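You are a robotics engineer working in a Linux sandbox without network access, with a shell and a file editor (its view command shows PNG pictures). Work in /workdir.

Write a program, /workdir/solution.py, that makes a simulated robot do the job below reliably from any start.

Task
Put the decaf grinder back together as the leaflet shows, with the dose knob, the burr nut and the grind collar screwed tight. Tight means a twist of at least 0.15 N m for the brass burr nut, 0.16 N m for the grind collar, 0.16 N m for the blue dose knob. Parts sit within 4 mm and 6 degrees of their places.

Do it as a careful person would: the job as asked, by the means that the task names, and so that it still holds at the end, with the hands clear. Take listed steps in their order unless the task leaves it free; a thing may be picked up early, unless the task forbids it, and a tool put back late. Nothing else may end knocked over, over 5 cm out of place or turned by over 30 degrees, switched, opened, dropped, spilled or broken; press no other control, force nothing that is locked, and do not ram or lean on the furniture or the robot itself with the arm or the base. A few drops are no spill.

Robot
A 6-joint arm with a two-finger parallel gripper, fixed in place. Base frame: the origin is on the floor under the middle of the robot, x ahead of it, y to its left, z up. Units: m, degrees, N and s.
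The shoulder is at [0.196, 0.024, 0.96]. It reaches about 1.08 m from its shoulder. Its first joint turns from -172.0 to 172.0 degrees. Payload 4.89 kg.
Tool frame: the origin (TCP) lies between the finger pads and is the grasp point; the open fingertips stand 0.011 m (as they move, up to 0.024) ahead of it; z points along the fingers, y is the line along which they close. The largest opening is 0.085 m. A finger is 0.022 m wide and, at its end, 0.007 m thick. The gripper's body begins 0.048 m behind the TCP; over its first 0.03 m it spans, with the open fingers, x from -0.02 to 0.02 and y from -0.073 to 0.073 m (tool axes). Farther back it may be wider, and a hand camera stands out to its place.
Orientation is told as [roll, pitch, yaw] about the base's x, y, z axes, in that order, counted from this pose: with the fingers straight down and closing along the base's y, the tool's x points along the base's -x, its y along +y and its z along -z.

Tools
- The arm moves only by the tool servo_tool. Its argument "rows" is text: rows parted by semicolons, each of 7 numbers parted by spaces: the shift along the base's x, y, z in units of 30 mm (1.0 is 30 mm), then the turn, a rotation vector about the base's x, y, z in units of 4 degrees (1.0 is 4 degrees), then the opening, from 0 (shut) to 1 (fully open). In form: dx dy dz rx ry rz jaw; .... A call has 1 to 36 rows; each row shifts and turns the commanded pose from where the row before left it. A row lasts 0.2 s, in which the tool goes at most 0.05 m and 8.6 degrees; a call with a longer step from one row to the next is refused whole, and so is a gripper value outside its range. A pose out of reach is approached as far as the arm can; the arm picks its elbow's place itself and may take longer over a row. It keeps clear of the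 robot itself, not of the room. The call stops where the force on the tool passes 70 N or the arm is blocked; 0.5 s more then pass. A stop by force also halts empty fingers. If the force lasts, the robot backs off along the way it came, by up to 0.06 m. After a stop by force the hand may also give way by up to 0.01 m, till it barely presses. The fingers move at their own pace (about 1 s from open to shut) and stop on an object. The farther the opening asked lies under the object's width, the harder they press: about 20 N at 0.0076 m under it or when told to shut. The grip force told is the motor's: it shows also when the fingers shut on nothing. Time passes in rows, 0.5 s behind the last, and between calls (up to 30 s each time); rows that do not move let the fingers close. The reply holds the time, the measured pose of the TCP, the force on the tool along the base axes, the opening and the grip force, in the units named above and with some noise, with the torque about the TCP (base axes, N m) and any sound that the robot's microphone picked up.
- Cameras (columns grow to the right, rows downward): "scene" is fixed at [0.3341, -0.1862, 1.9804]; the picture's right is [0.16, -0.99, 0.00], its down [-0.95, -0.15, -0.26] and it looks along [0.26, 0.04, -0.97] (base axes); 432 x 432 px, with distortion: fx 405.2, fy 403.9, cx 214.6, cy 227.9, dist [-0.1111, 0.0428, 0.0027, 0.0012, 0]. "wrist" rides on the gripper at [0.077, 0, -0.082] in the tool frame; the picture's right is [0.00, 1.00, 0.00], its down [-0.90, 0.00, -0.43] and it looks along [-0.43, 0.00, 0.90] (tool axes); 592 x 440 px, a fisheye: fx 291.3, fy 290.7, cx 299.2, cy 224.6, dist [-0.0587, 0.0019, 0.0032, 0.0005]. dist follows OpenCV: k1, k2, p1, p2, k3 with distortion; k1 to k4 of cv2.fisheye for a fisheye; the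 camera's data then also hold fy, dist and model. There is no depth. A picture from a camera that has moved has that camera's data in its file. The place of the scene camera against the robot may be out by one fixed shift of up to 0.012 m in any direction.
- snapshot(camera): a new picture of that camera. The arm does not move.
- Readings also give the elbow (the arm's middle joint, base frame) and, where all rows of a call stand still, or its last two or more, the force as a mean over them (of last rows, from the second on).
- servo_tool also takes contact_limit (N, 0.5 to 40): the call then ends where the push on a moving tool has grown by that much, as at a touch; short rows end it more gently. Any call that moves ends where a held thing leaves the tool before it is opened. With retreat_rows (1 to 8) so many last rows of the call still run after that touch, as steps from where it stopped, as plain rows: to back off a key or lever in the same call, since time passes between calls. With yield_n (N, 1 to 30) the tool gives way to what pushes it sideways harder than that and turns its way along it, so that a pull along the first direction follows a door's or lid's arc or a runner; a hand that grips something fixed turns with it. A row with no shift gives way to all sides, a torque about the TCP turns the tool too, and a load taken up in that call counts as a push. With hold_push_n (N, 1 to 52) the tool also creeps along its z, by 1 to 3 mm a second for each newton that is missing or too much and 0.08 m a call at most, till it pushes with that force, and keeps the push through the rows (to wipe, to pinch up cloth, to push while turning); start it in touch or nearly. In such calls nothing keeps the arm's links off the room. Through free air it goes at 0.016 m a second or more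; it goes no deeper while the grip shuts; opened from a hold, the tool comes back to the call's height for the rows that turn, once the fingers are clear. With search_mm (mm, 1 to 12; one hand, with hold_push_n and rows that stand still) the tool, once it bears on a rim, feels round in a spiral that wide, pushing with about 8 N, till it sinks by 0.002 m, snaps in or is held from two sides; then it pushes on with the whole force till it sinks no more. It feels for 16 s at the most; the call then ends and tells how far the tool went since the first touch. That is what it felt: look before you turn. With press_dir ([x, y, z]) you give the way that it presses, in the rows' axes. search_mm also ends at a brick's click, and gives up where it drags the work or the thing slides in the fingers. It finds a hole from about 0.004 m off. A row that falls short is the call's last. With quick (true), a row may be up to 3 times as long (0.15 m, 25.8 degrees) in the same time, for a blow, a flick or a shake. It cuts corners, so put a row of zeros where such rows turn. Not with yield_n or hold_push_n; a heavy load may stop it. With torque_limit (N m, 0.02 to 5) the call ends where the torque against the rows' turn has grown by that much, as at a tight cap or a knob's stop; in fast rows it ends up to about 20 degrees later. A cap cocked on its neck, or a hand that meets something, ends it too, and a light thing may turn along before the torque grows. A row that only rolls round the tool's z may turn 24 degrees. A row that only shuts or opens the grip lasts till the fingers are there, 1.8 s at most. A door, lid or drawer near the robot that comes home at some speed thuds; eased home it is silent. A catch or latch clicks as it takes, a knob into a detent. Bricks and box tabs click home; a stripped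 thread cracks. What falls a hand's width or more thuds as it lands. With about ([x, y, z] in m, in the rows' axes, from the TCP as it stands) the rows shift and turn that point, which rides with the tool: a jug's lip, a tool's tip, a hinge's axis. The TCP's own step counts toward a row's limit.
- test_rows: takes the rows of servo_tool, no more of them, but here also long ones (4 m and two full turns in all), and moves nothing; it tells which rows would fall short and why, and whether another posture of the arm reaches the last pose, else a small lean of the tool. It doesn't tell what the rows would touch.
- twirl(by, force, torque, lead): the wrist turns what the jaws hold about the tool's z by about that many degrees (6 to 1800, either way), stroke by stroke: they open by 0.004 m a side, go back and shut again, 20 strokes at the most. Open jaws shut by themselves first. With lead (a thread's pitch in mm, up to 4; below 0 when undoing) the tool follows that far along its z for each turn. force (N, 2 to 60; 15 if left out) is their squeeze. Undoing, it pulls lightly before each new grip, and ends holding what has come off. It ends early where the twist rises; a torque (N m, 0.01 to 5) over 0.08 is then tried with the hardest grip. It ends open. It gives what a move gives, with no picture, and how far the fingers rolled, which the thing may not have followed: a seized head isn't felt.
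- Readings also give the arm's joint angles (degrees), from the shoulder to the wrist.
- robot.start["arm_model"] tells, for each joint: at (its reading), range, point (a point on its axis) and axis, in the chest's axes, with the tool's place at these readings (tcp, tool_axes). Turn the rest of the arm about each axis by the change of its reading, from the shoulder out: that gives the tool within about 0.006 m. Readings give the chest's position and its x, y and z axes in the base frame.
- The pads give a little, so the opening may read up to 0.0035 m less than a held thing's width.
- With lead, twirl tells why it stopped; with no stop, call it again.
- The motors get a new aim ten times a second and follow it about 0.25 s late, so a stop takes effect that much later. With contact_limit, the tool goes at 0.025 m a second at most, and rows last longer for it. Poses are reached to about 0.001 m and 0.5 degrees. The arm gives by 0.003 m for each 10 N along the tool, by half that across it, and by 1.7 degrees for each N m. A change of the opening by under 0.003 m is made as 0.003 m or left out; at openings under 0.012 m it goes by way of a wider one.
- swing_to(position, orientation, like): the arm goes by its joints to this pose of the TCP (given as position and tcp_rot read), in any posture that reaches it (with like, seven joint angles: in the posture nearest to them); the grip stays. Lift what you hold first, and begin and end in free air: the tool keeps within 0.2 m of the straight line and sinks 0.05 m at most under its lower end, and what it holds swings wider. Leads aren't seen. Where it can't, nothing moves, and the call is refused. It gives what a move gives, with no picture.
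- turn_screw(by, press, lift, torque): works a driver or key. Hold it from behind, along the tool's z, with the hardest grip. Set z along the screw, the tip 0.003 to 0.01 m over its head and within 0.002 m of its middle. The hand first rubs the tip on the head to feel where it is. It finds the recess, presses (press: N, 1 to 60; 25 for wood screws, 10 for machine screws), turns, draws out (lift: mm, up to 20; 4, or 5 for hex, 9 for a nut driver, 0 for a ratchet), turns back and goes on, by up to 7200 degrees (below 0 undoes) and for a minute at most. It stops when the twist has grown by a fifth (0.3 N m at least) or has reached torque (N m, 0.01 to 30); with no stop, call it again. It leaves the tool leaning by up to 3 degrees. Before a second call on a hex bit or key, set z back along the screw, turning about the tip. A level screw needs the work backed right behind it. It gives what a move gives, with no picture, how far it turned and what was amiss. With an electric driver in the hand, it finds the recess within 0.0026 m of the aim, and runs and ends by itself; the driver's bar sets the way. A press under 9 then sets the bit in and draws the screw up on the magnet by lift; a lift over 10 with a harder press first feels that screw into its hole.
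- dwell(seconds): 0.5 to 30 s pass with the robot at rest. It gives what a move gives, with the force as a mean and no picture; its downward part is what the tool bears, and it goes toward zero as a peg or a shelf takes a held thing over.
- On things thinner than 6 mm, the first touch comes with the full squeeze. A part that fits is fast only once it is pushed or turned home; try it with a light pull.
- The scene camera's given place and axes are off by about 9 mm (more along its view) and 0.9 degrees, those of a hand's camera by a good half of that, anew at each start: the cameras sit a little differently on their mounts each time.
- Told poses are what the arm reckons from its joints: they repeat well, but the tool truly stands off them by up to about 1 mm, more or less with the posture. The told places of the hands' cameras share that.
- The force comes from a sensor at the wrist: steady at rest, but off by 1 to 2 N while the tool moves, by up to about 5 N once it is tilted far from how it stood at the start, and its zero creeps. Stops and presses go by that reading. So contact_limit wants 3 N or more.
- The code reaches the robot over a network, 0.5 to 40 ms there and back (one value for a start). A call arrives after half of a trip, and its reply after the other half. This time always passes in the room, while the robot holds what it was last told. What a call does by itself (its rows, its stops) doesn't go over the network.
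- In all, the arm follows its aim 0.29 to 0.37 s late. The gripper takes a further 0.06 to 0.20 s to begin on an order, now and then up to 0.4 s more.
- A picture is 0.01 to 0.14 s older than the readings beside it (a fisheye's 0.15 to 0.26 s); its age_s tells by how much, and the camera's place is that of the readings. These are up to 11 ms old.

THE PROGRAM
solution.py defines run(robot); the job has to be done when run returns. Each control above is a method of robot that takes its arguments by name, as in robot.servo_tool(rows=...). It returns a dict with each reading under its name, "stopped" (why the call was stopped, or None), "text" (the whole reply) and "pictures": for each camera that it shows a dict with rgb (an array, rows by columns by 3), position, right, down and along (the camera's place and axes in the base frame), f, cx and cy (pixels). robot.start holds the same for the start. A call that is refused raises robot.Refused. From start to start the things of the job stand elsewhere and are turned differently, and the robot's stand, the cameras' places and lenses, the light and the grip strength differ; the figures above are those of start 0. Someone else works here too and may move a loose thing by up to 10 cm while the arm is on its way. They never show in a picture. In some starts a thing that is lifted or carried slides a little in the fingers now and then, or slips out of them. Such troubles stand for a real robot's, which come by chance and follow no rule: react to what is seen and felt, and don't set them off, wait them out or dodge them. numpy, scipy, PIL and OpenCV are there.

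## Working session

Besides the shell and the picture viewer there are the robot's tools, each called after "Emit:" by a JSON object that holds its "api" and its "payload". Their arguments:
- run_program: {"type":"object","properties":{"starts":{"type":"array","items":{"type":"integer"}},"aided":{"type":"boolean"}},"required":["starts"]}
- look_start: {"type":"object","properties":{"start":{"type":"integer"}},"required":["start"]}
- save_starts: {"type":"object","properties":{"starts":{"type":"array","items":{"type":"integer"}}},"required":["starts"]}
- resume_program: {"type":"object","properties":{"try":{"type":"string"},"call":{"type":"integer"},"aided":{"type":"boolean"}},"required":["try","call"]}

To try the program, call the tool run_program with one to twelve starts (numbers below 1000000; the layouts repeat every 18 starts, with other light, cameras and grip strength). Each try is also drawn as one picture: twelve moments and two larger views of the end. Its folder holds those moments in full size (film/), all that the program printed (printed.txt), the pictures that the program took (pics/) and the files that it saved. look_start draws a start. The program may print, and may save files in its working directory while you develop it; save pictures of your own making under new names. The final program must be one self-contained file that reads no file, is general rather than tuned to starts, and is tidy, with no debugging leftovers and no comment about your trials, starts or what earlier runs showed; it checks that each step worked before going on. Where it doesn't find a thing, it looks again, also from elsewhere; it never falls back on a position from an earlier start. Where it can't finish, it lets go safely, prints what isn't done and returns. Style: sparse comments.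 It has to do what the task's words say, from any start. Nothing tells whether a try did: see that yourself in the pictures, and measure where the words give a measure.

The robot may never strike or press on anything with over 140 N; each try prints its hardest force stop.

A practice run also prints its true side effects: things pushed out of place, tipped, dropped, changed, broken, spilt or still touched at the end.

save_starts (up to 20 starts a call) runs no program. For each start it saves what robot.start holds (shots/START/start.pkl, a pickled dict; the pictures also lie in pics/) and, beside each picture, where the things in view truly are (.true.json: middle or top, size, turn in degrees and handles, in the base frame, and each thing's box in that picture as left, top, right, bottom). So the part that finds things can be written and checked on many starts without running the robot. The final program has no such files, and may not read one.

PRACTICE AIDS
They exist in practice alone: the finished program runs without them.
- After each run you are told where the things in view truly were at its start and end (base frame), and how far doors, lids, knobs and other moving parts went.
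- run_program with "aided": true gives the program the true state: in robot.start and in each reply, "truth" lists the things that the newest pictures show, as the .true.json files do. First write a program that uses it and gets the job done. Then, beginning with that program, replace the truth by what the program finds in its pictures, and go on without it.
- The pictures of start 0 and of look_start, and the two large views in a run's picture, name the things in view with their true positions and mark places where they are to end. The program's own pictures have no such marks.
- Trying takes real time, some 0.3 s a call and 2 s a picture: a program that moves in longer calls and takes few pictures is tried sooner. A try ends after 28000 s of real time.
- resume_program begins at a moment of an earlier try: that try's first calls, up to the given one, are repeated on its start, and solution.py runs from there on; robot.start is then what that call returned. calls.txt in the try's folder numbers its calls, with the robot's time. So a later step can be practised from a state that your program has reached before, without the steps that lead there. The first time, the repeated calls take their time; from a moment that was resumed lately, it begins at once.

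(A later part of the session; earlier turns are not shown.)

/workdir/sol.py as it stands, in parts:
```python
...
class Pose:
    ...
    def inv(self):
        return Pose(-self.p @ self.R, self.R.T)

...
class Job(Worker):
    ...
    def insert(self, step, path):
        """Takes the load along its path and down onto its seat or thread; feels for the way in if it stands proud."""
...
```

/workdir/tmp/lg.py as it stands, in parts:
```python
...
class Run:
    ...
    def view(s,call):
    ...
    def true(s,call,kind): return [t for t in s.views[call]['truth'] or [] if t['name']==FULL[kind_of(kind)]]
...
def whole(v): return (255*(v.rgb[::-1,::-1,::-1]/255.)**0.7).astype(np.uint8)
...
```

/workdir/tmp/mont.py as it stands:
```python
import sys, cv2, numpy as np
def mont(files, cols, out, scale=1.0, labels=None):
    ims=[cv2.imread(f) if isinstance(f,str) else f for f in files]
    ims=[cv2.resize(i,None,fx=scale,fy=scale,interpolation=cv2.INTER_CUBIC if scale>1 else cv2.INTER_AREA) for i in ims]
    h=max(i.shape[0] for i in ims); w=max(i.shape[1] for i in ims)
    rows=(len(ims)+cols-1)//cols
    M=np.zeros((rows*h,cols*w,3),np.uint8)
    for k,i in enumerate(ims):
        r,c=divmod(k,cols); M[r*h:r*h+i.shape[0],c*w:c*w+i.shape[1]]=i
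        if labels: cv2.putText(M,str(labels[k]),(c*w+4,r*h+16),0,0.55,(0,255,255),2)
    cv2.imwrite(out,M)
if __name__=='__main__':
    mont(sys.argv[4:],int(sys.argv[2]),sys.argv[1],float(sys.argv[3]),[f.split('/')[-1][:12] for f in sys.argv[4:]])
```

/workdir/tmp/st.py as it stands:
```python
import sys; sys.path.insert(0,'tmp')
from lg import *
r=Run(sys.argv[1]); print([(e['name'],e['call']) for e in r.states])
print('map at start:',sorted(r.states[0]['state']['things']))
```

```bash
cd /workdir; python3 tmp/st.py 031_start205; python3 tmp/a1.py 031_start205 "spring 3" 260 800 0.04 | cut -c1-150 | head -90
```

```text
[('pan', 27), ('star', 49), ('sweeper', 67), ('knob', 88), ('ring', 113), ('doser lid', 132), ('burr', 149), ('nut', 166), ('spring 1', 189), ('spring 2', 215), ('spring 3', 321)]
map at start: ['board', 'burr', 'carrier', 'collar', 'doser lid', 'grinder', 'guard', 'hopper', 'hopper lid', 'knob', 'leaflet', 'nut', 'pan', 'pin', 'plate', 'ring', 'spring 1', 'spring 2', 'spring 3', 'stand', 'star', 'sweeper', 'wall']
273 ('search', 'spring 2') (np.float64(0.47), [145.0, 181.0, 6.0], 90)
280 ('sight', 'spring 2') sc 0.94 c [144, 189, 6] tilt 90 
283 ('sight', 'spring 2') sc 0.93 c [144, 189, 6] tilt 90 
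    284 {'contact_limit': 5} [148, 176, 46] [0, -22, 105] [-1.8, -0.6, 0.9] 25.0 stopped in row 4: the force on the tool changed by
292 ('review', 'grinder') c [0, 0, 8] tilt 0 
300 ('sight', 'spring 2') sc 0.95 c [144, 189, 6] tilt 90 
304 ('sight', 'spring 2') sc 0.94 c [144, 189, 6] tilt 90 
307 ('gripped', 'spring 2') c [144, 189, 6] tilt 90 
    311 {'contact_limit': 4} [-22, 60, 212] [-1, 68, 89] [-0.9, 1.0, -1.1] 11.3 stopped in row 7: the force on the tool changed by
311 ('lowered', 'spring 2') c [-22, 38, 205] tilt 0 
314 ('seen', 'spring 2') sc 0.52 c [-22, 38, 196] tilt 0 
320 ('seen', 'spring 2') sc 0.71 c [-22, 38, 196] tilt 0 
329 ('sight', 'spring 3') sc 0.93 c [-253, 44, 8] tilt 0 | true [-253, 44, 9] tilt 0 yaw 40.0
332 ('sight', 'spring 3') sc 0.93 c [-252, 44, 8] tilt 0 | true [-253, 44, 9] tilt 0 yaw 40.0
335 ('gripped', 'spring 3') c [-252, 44, 8] tilt 0 | true [-253, 44, 9] tilt 0 yaw 40.0
    336 {} [-217, 40, 204] [0, 0, -15] [-1.2, 0.0, -0.8] 0.0 stopped in row 11: the held thing left the tool; t
344 ('search', 'spring 3') None
360 ('search', 'spring 3') None
367 ('sight', 'spring 3') sc 0.68 c [-160, 45, 22] tilt 0 up | true [44, 0, 197] tilt 0 yaw -22.0
    371 {'contact_limit': 3} [-175, 58, 52] [1, 60, 136] [-1.5, -2.4, -0.7] 0.0 stopped in row 6: the force on the tool changed by
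374 ('raked', 'spring 3') c [-169, 53, 48] tilt 120 | true [44, 0, 197] tilt 0 yaw -22.0
380 ('search', 'spring 3') (np.float64(0.48), [-139.0, 15.0, 36.0], 90)
386 ('sight', 'spring 3') sc 0.16 c [-135, 17, 34] tilt 90 up | true [44, 0, 197] tilt 0 yaw -22.0
386 ('search', 'spring 3') (np.float64(0.4), [-16.0, -61.0, 186.0], 90)
392 ('sight', 'spring 3') sc 0.48 c [-4, -63, 180] tilt 90 up | true [44, 0, 197] tilt 0 yaw -22.0
392 ('search', 'spring 3') None
408 ('search', 'spring 3') (np.float64(0.38), [44.0, 235.0, 12.0], 90)
417 ('sight', 'spring 3') sc 0.48 c [40, 241, 18] tilt 90 up | true [44, 0, 197] tilt 0 yaw -22.0
417 ('search', 'spring 3') None
423 ('sight', 'spring 3') sc 0.62 c [-160, 45, 22] tilt 90 up | true [44, 0, 197] tilt 0 yaw -22.0
439 ('search', 'spring 3') (np.float64(0.43), [211.0, 308.0, 0.0], 0)
445 ('sight', 'spring 3') sc 0.31 c [205, 312, 6] tilt 90 | true [44, 0, 197] tilt 0 yaw -22.0
445 ('search', 'spring 3') (np.float64(0.43), [-57.0, 18.0, 42.0], 90)
451 ('sight', 'spring 3') sc 0.38 c [-62, 22, 48] tilt 90 up | true [44, 0, 197] tilt 0 yaw -22.0
451 ('search', 'spring 3') (np.float64(0.4), [-168.0, 7.0, 6.0], 90)
457 ('sight', 'spring 3') sc 0.65 c [-168, 17, 14] tilt 0 up | true [44, 0, 197] tilt 0 yaw -22.0
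467 ('review', 'grinder') c [1, 0, 8] tilt 0 
473 ('search', 'spring 3') (np.float64(0.49), [-165.0, 128.0, 8.0], 0)
480 ('sight', 'spring 3') sc 0.64 c [-165, 129, 16] tilt 0 | true [44, 0, 197] tilt 0 yaw -22.0
480 ('search', 'spring 3') (np.float64(0.48), [-144.0, 18.0, 44.0], 90)
487 ('sight', 'spring 3') sc 0.45 c [-143, 28, 50] tilt 90 up | true [44, 0, 197] tilt 0 yaw -22.0
487 ('search', 'spring 3') None
503 ('search', 'spring 3') (np.float64(0.39), [42.0, 234.0, 12.0], 90)
511 ('sight', 'spring 3') sc 0.47 c [40, 242, 18] tilt 90 up | true [44, 0, 197] tilt 0 yaw -22.0
511 ('search', 'spring 3') (np.float64(0.39), [-153.0, 41.0, 20.0], 90)
517 ('sight', 'spring 3') sc 0.65 c [-161, 43, 18] tilt 90 up | true [44, 0, 197] tilt 0 yaw -22.0
517 ('search', 'spring 3') None
523 ('sight', 'spring 3') sc 0.68 c [-167, 19, 20] tilt 0 up | true [44, 0, 197] tilt 0 yaw -22.0
531 ('review', 'grinder') c [1, 0, 8] tilt 0 
537 ('search', 'spring 3') (np.float64(0.4), [-14.0, -60.0, 184.0], 90)
543 ('sight', 'spring 3') sc 0.49 c [-3, -66, 178] tilt 90 up | true [44, 0, 197] tilt 0 yaw -22.0
543 ('search', 'spring 3') (np.float64(0.39), [-134.0, -33.0, 36.0], 90)
550 ('sight', 'spring 3') sc 0.13 c [-142, -19, 42] tilt 90 up | true [44, 0, 197] tilt 0 yaw -22.0
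550 ('search', 'spring 3') None
566 ('search', 'spring 3') None
574 ('sight', 'spring 3') sc 0.54 c [-166, 17, 24] tilt 0 up | true [44, 0, 197] tilt 0 yaw -22.0
590 ('search', 'spring 3') (np.float64(0.43), [211.0, 308.0, 0.0], 0)
596 ('sight', 'spring 3') sc 0.28 c [205, 312, 6] tilt 90 | true [44, 0, 197] tilt 0 yaw -22.0
596 ('search', 'spring 3') (np.float64(0.43), [-73.0, 17.0, 40.0], 90)
602 ('sight', 'spring 3') sc 0.35 c [-65, 23, 46] tilt 90 up | true [44, 0, 197] tilt 0 yaw -22.0
602 ('search', 'spring 3') (np.float64(0.31), [178.0, 302.0, 6.0], 90)
609 ('sight', 'spring 3') sc 0.44 c [176, 313, 6] tilt 90 | true [-22, 39, 197] tilt 180 yaw -112.0
620 ('review', 'grinder') c [1, 0, 8] tilt 0 
626 ('search', 'spring 3') (np.float64(0.48), [-165.0, 128.0, 8.0], 0)
633 ('sight', 'spring 3') sc 0.66 c [-165, 128, 16] tilt 0 | true [44, 0, 197] tilt 0 yaw -22.0
633 ('search', 'spring 3') (np.float64(0.43), [-142.0, 20.0, 38.0], 90)
640 ('sight', 'spring 3') sc 0.09 c [-141, 18, 44] tilt 90 up | true [44, 0, 197] tilt 0 yaw -22.0
640 ('search', 'spring 3') (np.float64(0.43), [-134.0, -32.0, 38.0], 90)
648 ('sight', 'spring 3') sc 0.22 c [-143, -19, 44] tilt 90 up | true [44, 0, 197] tilt 0 yaw -22.0
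664 ('search', 'spring 3') None
671 ('sight', 'spring 3') sc 0.64 c [-166, 14, 20] tilt 90 up | true [44, 0, 197] tilt 0 yaw -22.0
687 ('search', 'spring 3') (np.float64(0.44), [211.0, 308.0, 0.0], 0)
693 ('sight', 'spring 3') sc 0.30 c [205, 312, 6] tilt 90 | true [44, 0, 197] tilt 0 yaw -22.0
693 ('search', 'spring 3') (np.float64(0.45), [-74.0, 20.0, 44.0], 90)
699 ('sight', 'spring 3') sc 0.34 c [-68, 24, 50] tilt 90 up | true [-22, 39, 197] tilt 180 yaw -112.0
699 ('search', 'spring 3') (np.float64(0.41), [-168.0, 8.0, 6.0], 90)
706 ('sight', 'spring 3') sc 0.62 c [-166, 16, 8] tilt 0 | true [44, 0, 197] tilt 0 yaw -22.0
    714 {'contact_limit': 3} [-165, 128, 50] [0, -30, 15] [-1.8, -3.4, 0.3] 0.0 stopped in row 6: the force on the tool changed by
717 ('raked', 'spring 3') c [-162, 129, 44] tilt 150 | true [44, 0, 197] tilt 0 yaw -22.0
723 ('search', 'spring 3') (np.float64(0.51), [-214.0, 129.0, 8.0], 0)
730 ('sight', 'spring 3') sc 0.69 c [-214, 129, 16] tilt 0 | true [44, 0, 197] tilt 0 yaw -22.0
730 ('search', 'spring 3') (np.float64(0.38), [-177.0, 6.0, 20.0], 90)
736 ('sight', 'spring 3') sc 0.70 c [-167, 17, 20] tilt 0 up | true [44, 0, 197] tilt 0 yaw -22.0
744 ('review', 'grinder') c [1, 0, 8] tilt 0 
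750 ('search', 'spring 3') None
766 ('search', 'spring 3') None
774 ('sight', 'spring 3') sc 0.50 c [-167, 18, 26] tilt 0 up | true [44, 0, 197] tilt 0 yaw -22.0
790 ('search', 'spring 3') (np.float64(0.44), [211.0, 308.0, 0.0], 0)
796 ('sight', 'spring 3') sc 0.29 c [205, 311, 6] tilt 90 | true [44, 0, 197] tilt 0 yaw -22.0
796 ('search', 'spring 3') (np.float64(0.48), [-73.0, 19.0, 44.0], 90)
```

View /workdir/tmp/o.png

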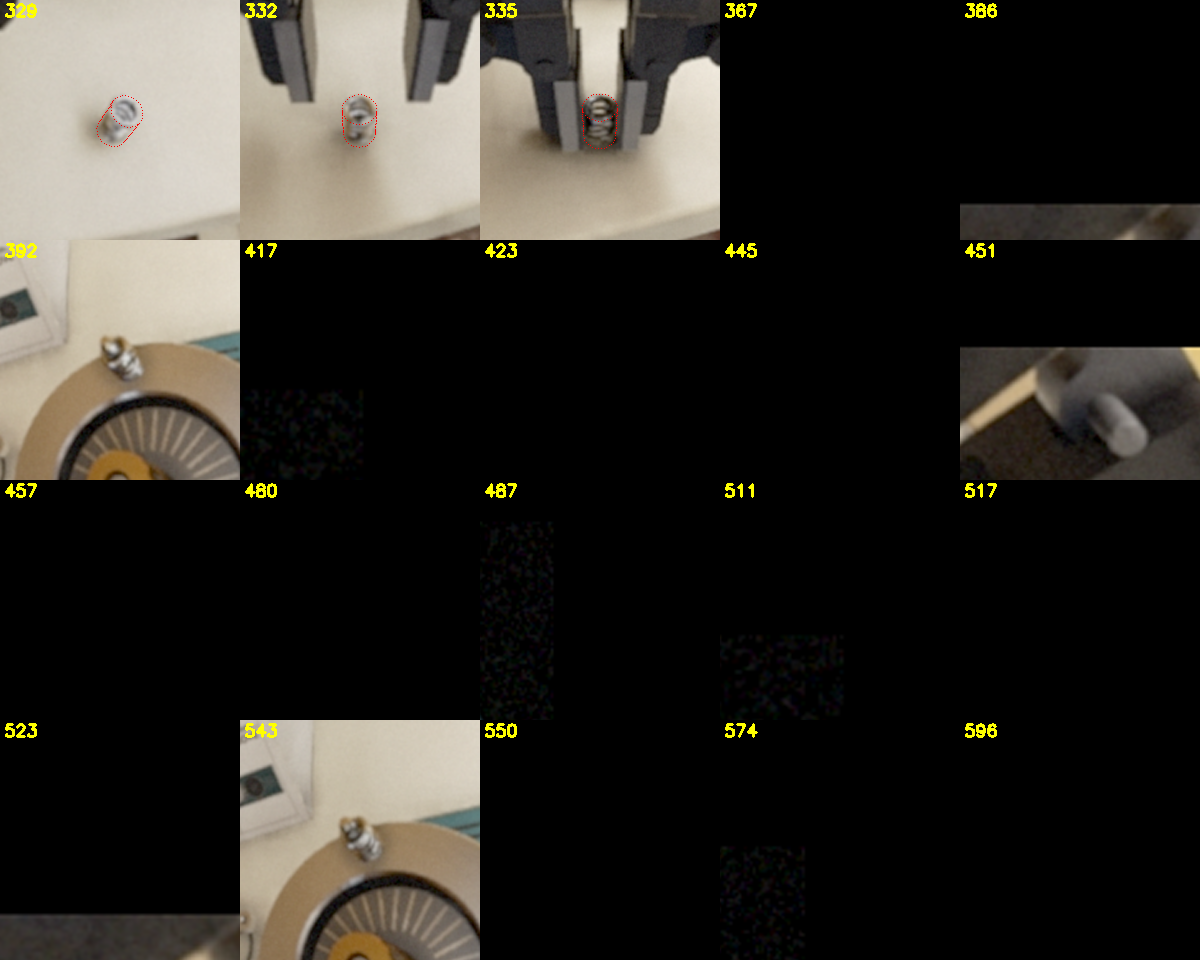

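```bash
cd /workdir; python3 tmp/lg.py 031_start205 335 339 | cut -c1-330; python3 - <<'E'
import sys; sys.path.insert(0,'tmp')
from lg import *
r=Run('031_start205'); seen={}
for c in sorted(r.views):
    if c>336:
        for t in r.true(c,'spring'): seen.setdefault(tuple(np.round(r.g.inv()(np.array(t['centre']))*200)*5),[]).append(c)
for k,v in seen.items(): print([float(x) for x in k],v[:5],len(v))
cs=[340,346,360,363,365,367]; cs=[min(r.views,key=lambda k:abs(k-c)) for c in cs]
mont([whole(r.view(c)) for c in cs],2,'tmp/o.png',1.1,[str(c) for c in cs])
E
```

```text
     ('gripped', 'spring 3') {'pose': [-252.2, 44.2, 0.0], 'tool': [-251.8, 44.0, 28.4]}
336 1064.9 servo 29 {} [-217, 40, 204] [0, 0, -15] [-1.2, 0.0, -0.8] [0.01, -0.21, -0.01] 0.0 stopped in row 11: the held thing left the tool; the command ['heard: thud, thud']
337 1066.4 servo 1 {} [-217, 40, 204] [0, 0, -15] [-1.6, -0.3, 0.1] [0.07, -0.26, 0.0] 18.7  
338 1068.3 servo 6 {} [-218, 40, 255] [0, 0, -15] [-1.0, -0.3, -0.3] [0.05, -0.17, 0.01] 18.7  
339 1070.2 servo 6 {} [-248, -50, 220] [0, 0, 0] [-1.2, -0.1, 0.4] [0.05, -0.21, 0.03] 18.7  
[45.0, 0.0, 195.0] [340, 342, 344, 346, 348] 537
[-20.0, 40.0, 195.0] [342, 348, 350, 352, 354] 251
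[-570.0, 130.0, -685.0] [968, 970, 1044, 1046, 1121] 10
```

View /workdir/tmp/o.png

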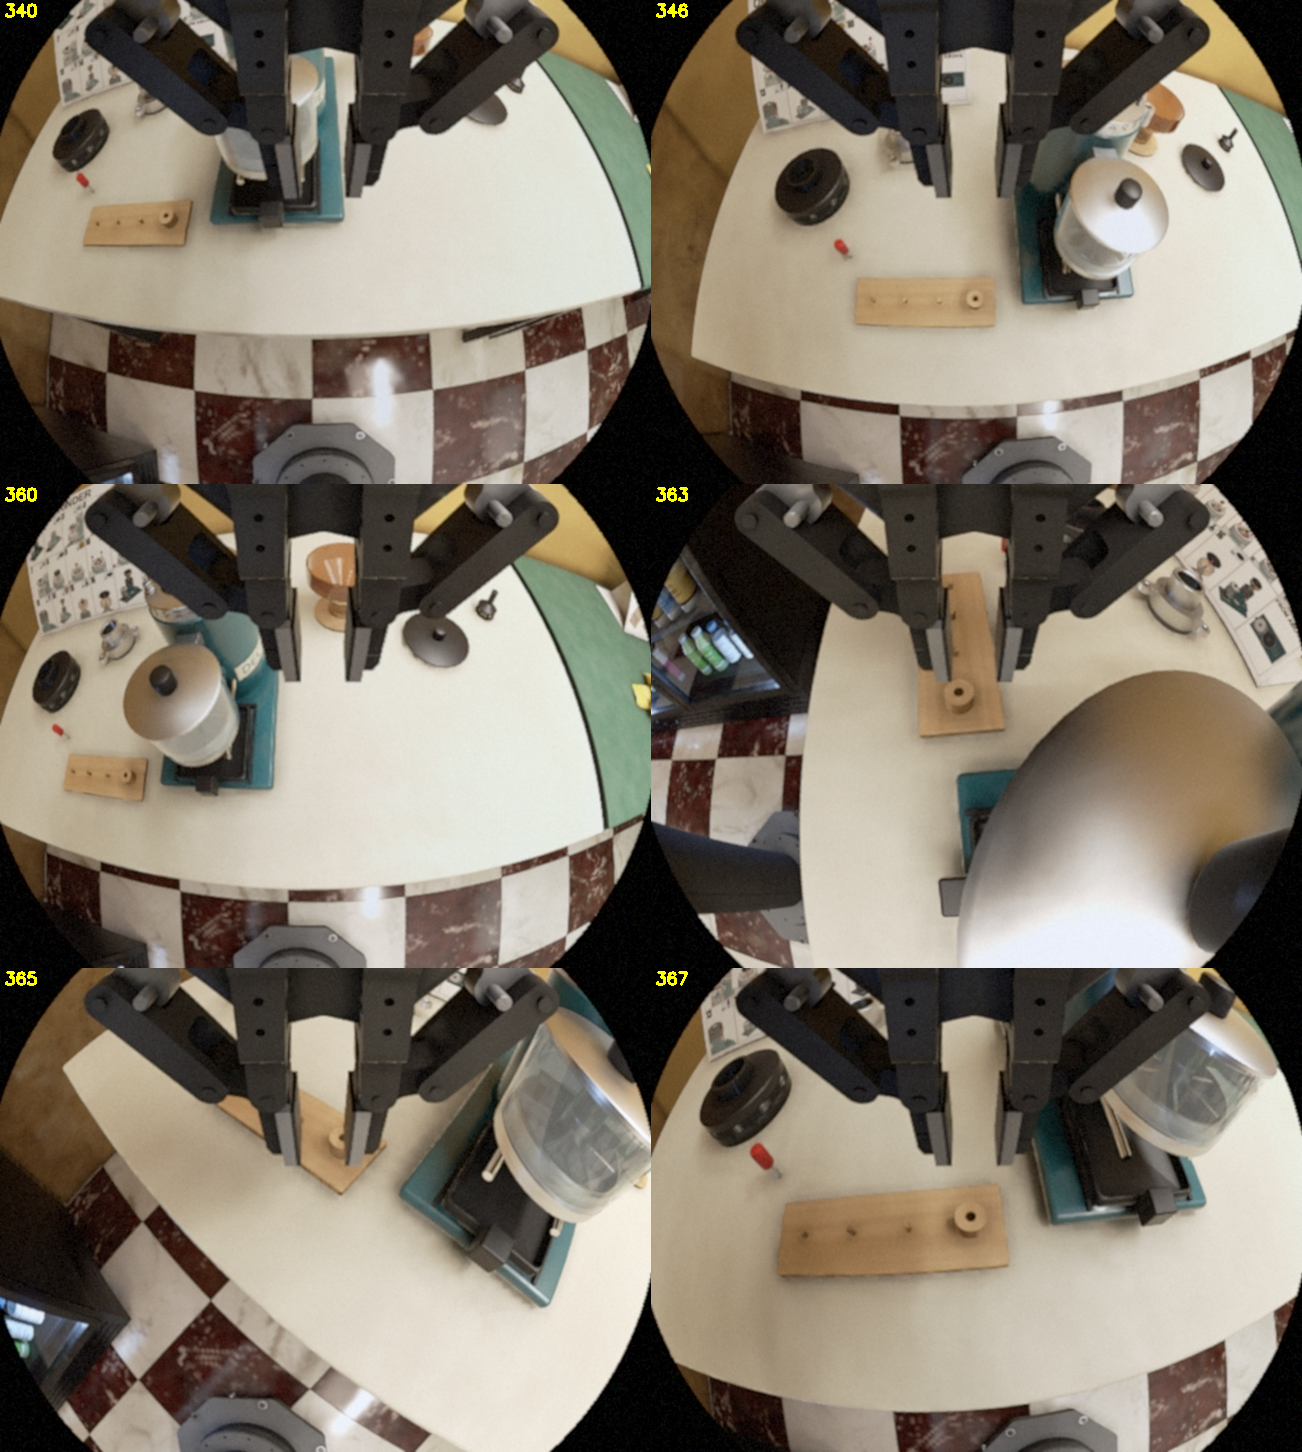

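```bash
cd /workdir && wc -l src/*.py && cat src/60_plan.py
```

```text
   109 src/10_base.py
   189 src/20_shapes.py
    46 src/25_parts.py
   191 src/30_view.py
    43 src/40_grinder.py
   152 src/45_find.py
   343 src/47_scene.py
    73 src/50_arm.py
    80 src/55_hand.py
   121 src/58_grip.py
   297 src/60_plan.py
   308 src/70_work.py
   259 src/80_job.py
    12 src/90_run.py
  2223 total
CELL = 0.01
GRID = np.stack(np.meshgrid(np.arange(-0.32, 0.42, CELL), np.arange(-0.62, 0.62, CELL)), -1)
# Where a thing may lie from the camera, ahead and aside for each unit of depth; each with a cost.
SIGHTS = ((0.1, 0, 0), (0.47, 0, 1.2), (0.45, 0.45, 1), (0.45, -0.45, 1), (0, 0.6, 1.5), (0, -0.6, 1.5))


def cheapest_walk(cost, a, b):
    """The rows and columns of the cheapest walk over a grid from cell a to cell b."""
    cells = np.arange(cost.size).reshape(cost.shape)
    steps = ((cells[:-1], cells[1:], 1), (cells[:, :-1], cells[:, 1:], 1),
             (cells[:-1, :-1], cells[1:, 1:], 1.41), (cells[1:, :-1], cells[:-1, 1:], 1.41))
    i, j, length = np.hstack([[p.ravel(), q.ravel(), np.full(p.size, k)] for p, q, k in steps])
    i, j = i.astype(int), j.astype(int)
    graph = sparse.csr_matrix((length * (cost.flat[i] + cost.flat[j]), (i, j)), shape=(cost.size,) * 2)
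    onward = dijkstra(graph, directed=False, indices=cells[b], return_predecessors=True)[1]
    walk = [cells[a]]
    while walk[-1] != cells[b]:
        walk.append(onward[walk[-1]])
    return np.unravel_index(walk, cost.shape)


def from_brink(xy):
    """How far points in the grinder's frame lie from the table's edge."""
    return np.minimum(xy - TABLE[:, 0], TABLE[:, 1] - xy).min(-1)


def turning(a, b):
    """A cost for rolling the wrist from one posture to another."""
    return abs(b.twist - a.twist) / 60 + (b.twist / 120) ** 2 if b.sound else math.inf


class Planner:
    """Chooses grips and routes that keep the arm, the hand and its load clear of the things around."""

    def __init__(self, scene):
        self.scene, self.fumbled, self.taken = scene, [], []

    def gaps(self, tool, gap, skip=(), load=None):
        """The distance from each thing nearby, and from the table."""
        points, radii = hand_balls(round(gap / MM))
        centres, sizes = Posture(tool).balls()
        carried = np.zeros((0, 3)) if load is None else load.pose(thinned(load.shape.skin, 400))
        P = np.vstack([tool(points), centres, tool(carried)])
        r = np.r_[radii, sizes, np.zeros(len(carried))]
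        return self.scene.distances(P, r, skip), (P[:, 2] - r).min() - self.scene.table

    def clear(self, poses, gap, load, margin, skip=()):
        """Whether the straight ways between the poses keep a margin from all things."""
        tools = poses[:1] + [tool for a, b in zip(poses, poses[1:]) for tool in between(a, b, step=0.02, turn=12)]
        return all(min(self.gaps(tool, gap, skip, load)[0].values(), default=1) > margin for tool in tools)

    def strain(self, tools, gaps, least, skip):
        """A cost for the tightness of some poses; infinite if one can't be taken."""
        worst = collections.defaultdict(lambda: 1.0)
        if not all(Posture(tool).sound for tool in tools):
            return math.inf
        for tool, gap in zip(tools, gaps):
            distances, height = self.gaps(tool, gap, skip)
            for name, distance in distances.items():
                worst[name] = min(worst[name], distance)
            if height < 0.8 * MM or any(d < least for name, d in distances.items() if name != 'leaflet'):
                return math.inf
        leaflet = max(0.0, -worst.pop('leaflet', 0.0)) / MM
        return leaflet / 4 + sum(max(0.0, 12 - distance / MM) ** 2 for distance in worst.values()) / 15

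    def picking(self, grip):
        """The cost of bringing the fingers around a thing and closing them."""
        load, width = grip.load, grip.load.hold.width
        for gap, back, least in ((grip.opening, 0, 0.8), (grip.opening, 0.02, 0.8), (load.hold.most, 0, 0)):
            points, radii = hand_balls(round(gap / MM))
            if (load.distance(points + (0, 0, tip_reach(width) - tip_reach(gap) - back)) - radii).min() < least * MM:
                return math.inf
        gaps = [grip.opening, width] + [width / 2, 0] * load.hold.rough
        tools = [grip.tool] * len(gaps) + [backed(grip.tool, d) for d in (0.02, 0.045)]
        tools += [within_reach(backed(grip.tool, 0.1)), within_reach(lifted(grip.tool, 0.03))]
        return self.strain(tools, gaps + [grip.opening] * 3 + [width], 2 * MM, [load.name])

    def placing(self, tools, load):
        """The cost of taking the load through the tool poses, and of letting go at the last."""
        hold, leave = load.hold, [backed(tools[-1], d) for d in (0, 0.02, 0.05)]
        cost = self.strain(leave + tools[::-1], [hold.free] * 3 + [hold.width] * len(tools), 0.8 * MM, [load.name])
        if cost < math.inf and len(tools) > 2 and not self.clear(tools[:-1], hold.width, load, 2.5 * MM, [load.name]):
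            return math.inf
        return cost

    def best_path(self, load, tool, paths, bound, known):
        """The cost and the path, out of some with their costs, that suit a load best; no path if none is under bound.

        known keeps the costs that were worked out before.
        """
        best, start, holder = (bound, None), Posture(tool), load.pose.inv()
        for cost, path in paths:
            end = path[-1] * holder
            if cost < best[0] and end.axis[2] < -0.3 and abs(end.R[2, 1]) < 0.6:
                cost += turning(start, Posture(end)) + angle_between(end.axis, -UP) / 9
                if cost < best[0]:
                    key = tuple(np.round(np.r_[load.hold.width, path[0].p, end.p, end.R.ravel() / 20] / MM))
                    if key not in known:
                        known[key] = self.placing([pose * holder for pose in path], load)
                    if cost + known[key] < best[0]:
                        best = (cost + known[key], path)
        return best

    def ranked(self, options, start):
        """Those of some grips that the arm can take, the likeliest first."""
        options, posture = list(options), Posture(start)
        for grip in options:
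            grip.cost += turning(posture, Posture(grip.tool)) + 15 * sum(map(grip.resembles, self.fumbled))
        return sorted((grip for grip in options if grip.cost < math.inf), key=lambda grip: grip.cost)

    def choose(self, options, paths):
        """The best of some grips, with the path to put the thing down by; or None."""
        best, tried, known = (math.inf, None), 0, {}
        for grip in options:
            if grip.cost >= best[0] or tried > 600:
                break
            if grip.strain is None:
                grip.strain = self.picking(grip)
            cost = grip.cost + grip.strain
            if cost < best[0]:
                tried += 20 if best[1] else 1
                extra, path = self.best_path(grip.load, grip.tool, paths, best[0] - cost, known)
                if path:
                    best = (cost + extra, (grip, path))
        return best[1]

    def free_spots(self, name, thing):
        """A few spots on the table with room around them, not far from a thing."""
        ring = np.array([toward(a) for a in range(0, 360, 30)] + [vec(0, 0)]) * thing.shape.radius * 0.8 + 5 * MM * UP
        ranked, spots = [], []
        for p in self.scene.tabletop:
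            x, y, _ = self.scene.frame.inv()(p)
            if 0.42 < norm((p - SHOULDER)[:2]) < 0.8 and x > -0.24 + thing.shape.radius and abs(y) < 0.5:
                distances = self.scene.distances(p + ring, np.zeros(len(ring)), [name], 0.12)
                room = min(min(distances.values(), default=1), 0.06)
                if room > 10 * MM:
                    ranked.append((norm(p - thing.centre) - 10 * room - 4 * distances.get('grinder', 0.12), p))
        for _, p in sorted(ranked, key=lambda pair: pair[0]):
            if len(spots) < 3 and all(norm((p - other)[:2]) > 0.08 for other in spots + self.taken[-3:]):
                spots.append(p)
        return spots

    def awkwardness(self, name, thing):
        """How hard it would be to take a thing that was put down so, and to go on with it."""
        if thing.kind != 'pan' and not 1 < thing.pose.tilt < 179:
            return 0.0
        lines = [line for line in closing_lines(thing) if abs(line[1][2]) < 0.1]
        steep = [k for k in grips(name, thing, lines, (22, -30, -52), OFFSETS[:3]) if k.load.pose.axis[2] < -0.75]
        options = self.ranked(steep, Pose(thing.centre, tool_axes(heading(thing.centre - SHOULDER))))
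        return next(filter(math.isfinite, (grip.cost + self.picking(grip) for grip in options)), math.inf)

    def detours(self, name, thing):
        """Lists of paths to free spots where a part can be taken anew: upright, or else on its side."""
        spots, worst = self.free_spots(name, thing), 60 if thing.pose.tilt > UPSIDE_DOWN else math.inf
        for tilt in [0] * (thing.kind != 'pin') + list(TILTS.get(thing.kind, ())):
            rest = resting(thing.shape, spin((0, 1, 0), tilt))
            for spot in spots:
                goals = [Pose(spot, spin(UP, yaw)) * rest for yaw in range(0, 360, 15)]
                costs = [min(self.awkwardness(name, Thing(thing.kind, goal)), worst) for goal in goals]
                yield [(cost + drop, [lifted(goal, 0.025), lifted(goal, drop * MM)])
                       for drop in (0, 3, 6) for cost, goal in zip(costs, goals)]

    def plan_fitting(self, name, paths, start, square):
        """A grip on a thing with one of the paths, or None; a square grip lies along the thing's axis."""
        thing = self.scene.things[name]
        if (thing.pose.tilt if square else thing.askew) > 3:
            return None
        ways = ((0,), OFFSETS[:1]) if square else (LEANS, OFFSETS)
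        return self.choose(self.ranked(grips(name, thing, closing_lines(thing), *ways), start), paths)

    def plan_detour(self, name, start):
        """A grip on a thing with a path to a free spot, or None."""
        thing = self.scene.things[name]
        options = self.ranked(grips(name, thing, [*closing_lines(thing), *rough_lines(thing)]), start)
        return next(filter(None, (self.choose(options, paths) for paths in self.detours(name, thing))), None)

    def crowding(self, name, p):
        """A cost for how hemmed in, or how far out, a thing would be at a point."""
        gaps = self.scene.distances(p + [10 * MM * UP, 40 * MM * UP], np.zeros(2), [name], 0.08).values()
        return 5000 * sum((0.08 - gap) ** 2 for gap in gaps) + 500 * max(0.0, norm((p - SHOULDER)[:2]) - 0.75)

    def pulls(self, name):
        """Free shifts that bring a thing more into the open, each with a cost; the best first."""
        thing, found = self.scene.things[name], []
        P = thing.pose(thinned(thing.shape.skin, 400))

        def room(shift):
            return min([2 * MM, *self.scene.distances(P + shift, np.zeros(len(P)), [name, 'leaflet']).values()])

        for pull in (length * toward(yaw) for length in (0.025, 0.05) for yaw in range(0, 360, 15)):
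            cost, end = self.crowding(name, thing.centre + pull), self.scene.frame.inv()(thing.centre + pull)[:2]
            if cost < self.crowding(name, thing.centre) - 2 and from_brink(end) > 0.03:
                if all(room(t * pull) > room(0) - 1 * MM for t in np.linspace(0.1, 1, 6)):
                    found.append((cost, pull))
        return sorted(found, key=lambda pair: pair[0])

    def plan_rake(self, name, start):
        """A touch on a low thing with a shift that draws it into the open, or None."""
        thing, pulls, best = self.scene.things[name], self.pulls(name), (math.inf, None)
        if not pulls or thing.bottom > self.scene.table + 0.023:
            return None
        for touch in self.ranked(touches(thing), start):
            tools = [touch.tool] + [backed(lifted(touch.tool, 8 * MM), d) for d in (0, 0.03, 0.06)]
            cost = touch.cost + self.strain(tools, [0] * 4, 2 * MM, [name])
            for extra, pull in pulls:
                extra += (angle_between(pull, touch.tool.axis * (-1, -1, 0)) / 20) ** 2
                if cost + extra < best[0]:
                    extra += self.strain([touch.tool.moved(t * pull) for t in (0.3, 0.6, 1)], [0] * 3, 2 * MM, [name])
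                    best = min(best, (cost + extra, (touch, pull)), key=lambda pair: pair[0])
        return best[1]

    def vantages(self, thing, gap, count):
        """Poses, clear of everything, from which the camera sees a thing well and from different sides."""
        low = 0.075 if thing.kind == 'spring' else 0.15
        above = vec(*thing.centre[:2], max(self.scene.table + low, thing.corners[:, 2].max() + low * 2 / 3))
        bearing, ways, chosen = Posture(Pose(above, FINGERS_DOWN)).bearing, [], []
        for rise, turn, (ahead, aside, cost) in itertools.product(np.arange(0, 0.3, 0.04), range(-90, 91, 45), SIGHTS):
            R, depth = tool_axes(bearing + turn), above[2] + rise - LENS[2] - thing.centre[2]
            tool = within_reach(Pose(above + R @ vec(depth * ahead - LENS[0], depth * aside) + rise * UP, R))
            ways.append((cost + rise / 0.04 + abs(turn) / 50, tool))

        @functools.cache
        def hindrance(tool):
            return 8 * self.scene.hidden(thing, tool(LENS)) if self.clear([tool], gap, None, 20 * MM) else math.inf

        for _ in range(count):
            best = (math.inf, None)
            for cost, tool in sorted(ways, key=lambda way: way[0]):
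                angles = [angle_between(tool(LENS) - thing.centre, k(LENS) - thing.centre) for k in chosen]
                cost += sum(max(0.0, 28 - angle) / 5 for angle in angles)
                if cost < best[0] and cost + hindrance(tool) < best[0]:
                    best = (cost + hindrance(tool), tool)
            if best[1] is None:
                raise Trouble(f'the {thing.kind} cannot be looked at')
            chosen.append(best[1])
        return chosen[::-1]

    def way_out(self, tool, gap, load):
        """The nearest pose, back along the fingers or to one side, from which the hand can rise straight up."""
        poses = [backed(tool, back) for back in (0, 0.03, 0.06, 0.1)]
        if load:
            poses += [lifted(tool, 0.01).moved(d * toward(a)) for d in (0.04, 0.08, 0.12) for a in range(0, 360, 30)]
        for margin, pose in itertools.product((1.5 * MM, -3 * MM), map(within_reach, poses)):
            way = [lifted(tool, 4 * MM)] * bool(load) + [lifted(pose, 4 * MM), within_reach(lifted(pose, 0.15))]
            if self.clear(way, gap, load, margin, ['leaflet', *SUPPORTS]):
                return pose
        return tool

    def route(self, start, goal, gap, load):
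        """Waypoints from the start to the goal."""
        if not load and self.clear([start, goal], gap, load, 8 * MM):
            return [goal]
        a, b = self.way_out(start, gap, load), self.way_out(goal, gap, load)
        hanging = max(k.p[2] - self.gaps(k, gap, load=load)[1] for k in (a, b))
        ways = [(7 * MM, self.low_way(a, b, gap, load))] if load else []
        ways += [(18 * MM, [within_reach(lifted(k, max(0.0, z - k.p[2]))) for k in (a, b)])
                 for z in hanging + np.arange(0.12, 0.5, 0.02)]
        for margin, way in ways:
            if self.clear(way, gap, load, margin, ['wall']) and self.clear(way, gap, load, 1 * MM):
                poses = [start, a, *way, b, goal]
                return [k for last, k in zip(poses, poses[1:-1]) if norm(k.p - last.p) > 2 * MM] + [goal]
        raise Trouble('there is no clear way for the hand')

    def headroom(self, tools, gap, load):
        """For each cell of the grid, how high the load's centre has to be for the hand and the load to pass."""
        relief = np.zeros(GRID.shape[:2], np.float32)
        for thing in self.scene.things.values():
            for solid in thing.shape.solids if thing.kind != 'wall' else ():
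                P = self.scene.frame.inv()(thing.pose(solid.hull))
                cells = cv2.convexHull(np.int32(np.round((P[:, :2] - GRID[0, 0]) / CELL)))
                relief = np.maximum(relief, cv2.fillConvexPoly(0 * relief, cells, float(P[:, 2].max())))
        points, radii = hand_balls(round(gap / MM))
        balls = []
        for tool in tools:
            wrist, sizes = (k[-3:] for k in Posture(tool).balls())
            P = np.vstack([tool(points), wrist, tool(load.corners)]) - tool(load.centre)
            r = np.r_[radii, sizes, np.zeros(len(load.corners))]
            balls.append([np.hypot(P[:, 0], P[:, 1]) + r, r - P[:, 2]])
        reach, depth = np.hstack(balls)
        needs = [cv2.dilate(relief, cv2.getStructuringElement(cv2.MORPH_ELLIPSE, (2 * k + 7,) * 2))
                 + depth[reach >= k * CELL].max() for k in range(int(reach.max() / CELL) + 1)]
        return np.max(needs, axis=0) + 14 * MM

    def low_way(self, a, b, gap, load):
        """Waypoints that keep a load as near the bare table as the things on it allow, so that it cannot fall far."""
        frame, axes = self.scene.frame, blend(a, b)[1]
        need = self.headroom([a] + between(a, b, step=1, turn=25), gap, load)
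        ends = [frame.inv()(tool(load.centre)) for tool in (a, b)]
        brink = ramp(from_brink(GRID), 0.12, 0.0)
        cost = (1 + (need - need.min()) / 0.015) * (1 + 12 * brink)
        cells = [np.unravel_index(np.linalg.norm(GRID - p[:2], axis=2).argmin(), need.shape) for p in ends]
        walk = cheapest_walk(cost, *cells)
        P = np.c_[GRID[walk], ndimage.grey_closing(ndimage.maximum_filter1d(need[walk], 5), 9)]
        share = np.cumsum(1 / cost[walk]) / np.sum(1 / cost[walk])
        stops = [(vec(*p[:2], max(p[2], P[k, 2])), t) for p, k, t in zip(ends, (0, -1), (0, 1))]
        stops[1:1] = zip(P[2:-2:2], share[2:-2:2])
        return [within_reach(Pose(frame(p) - axes(t) @ load.centre, axes(t))) for p, t in stops]
```

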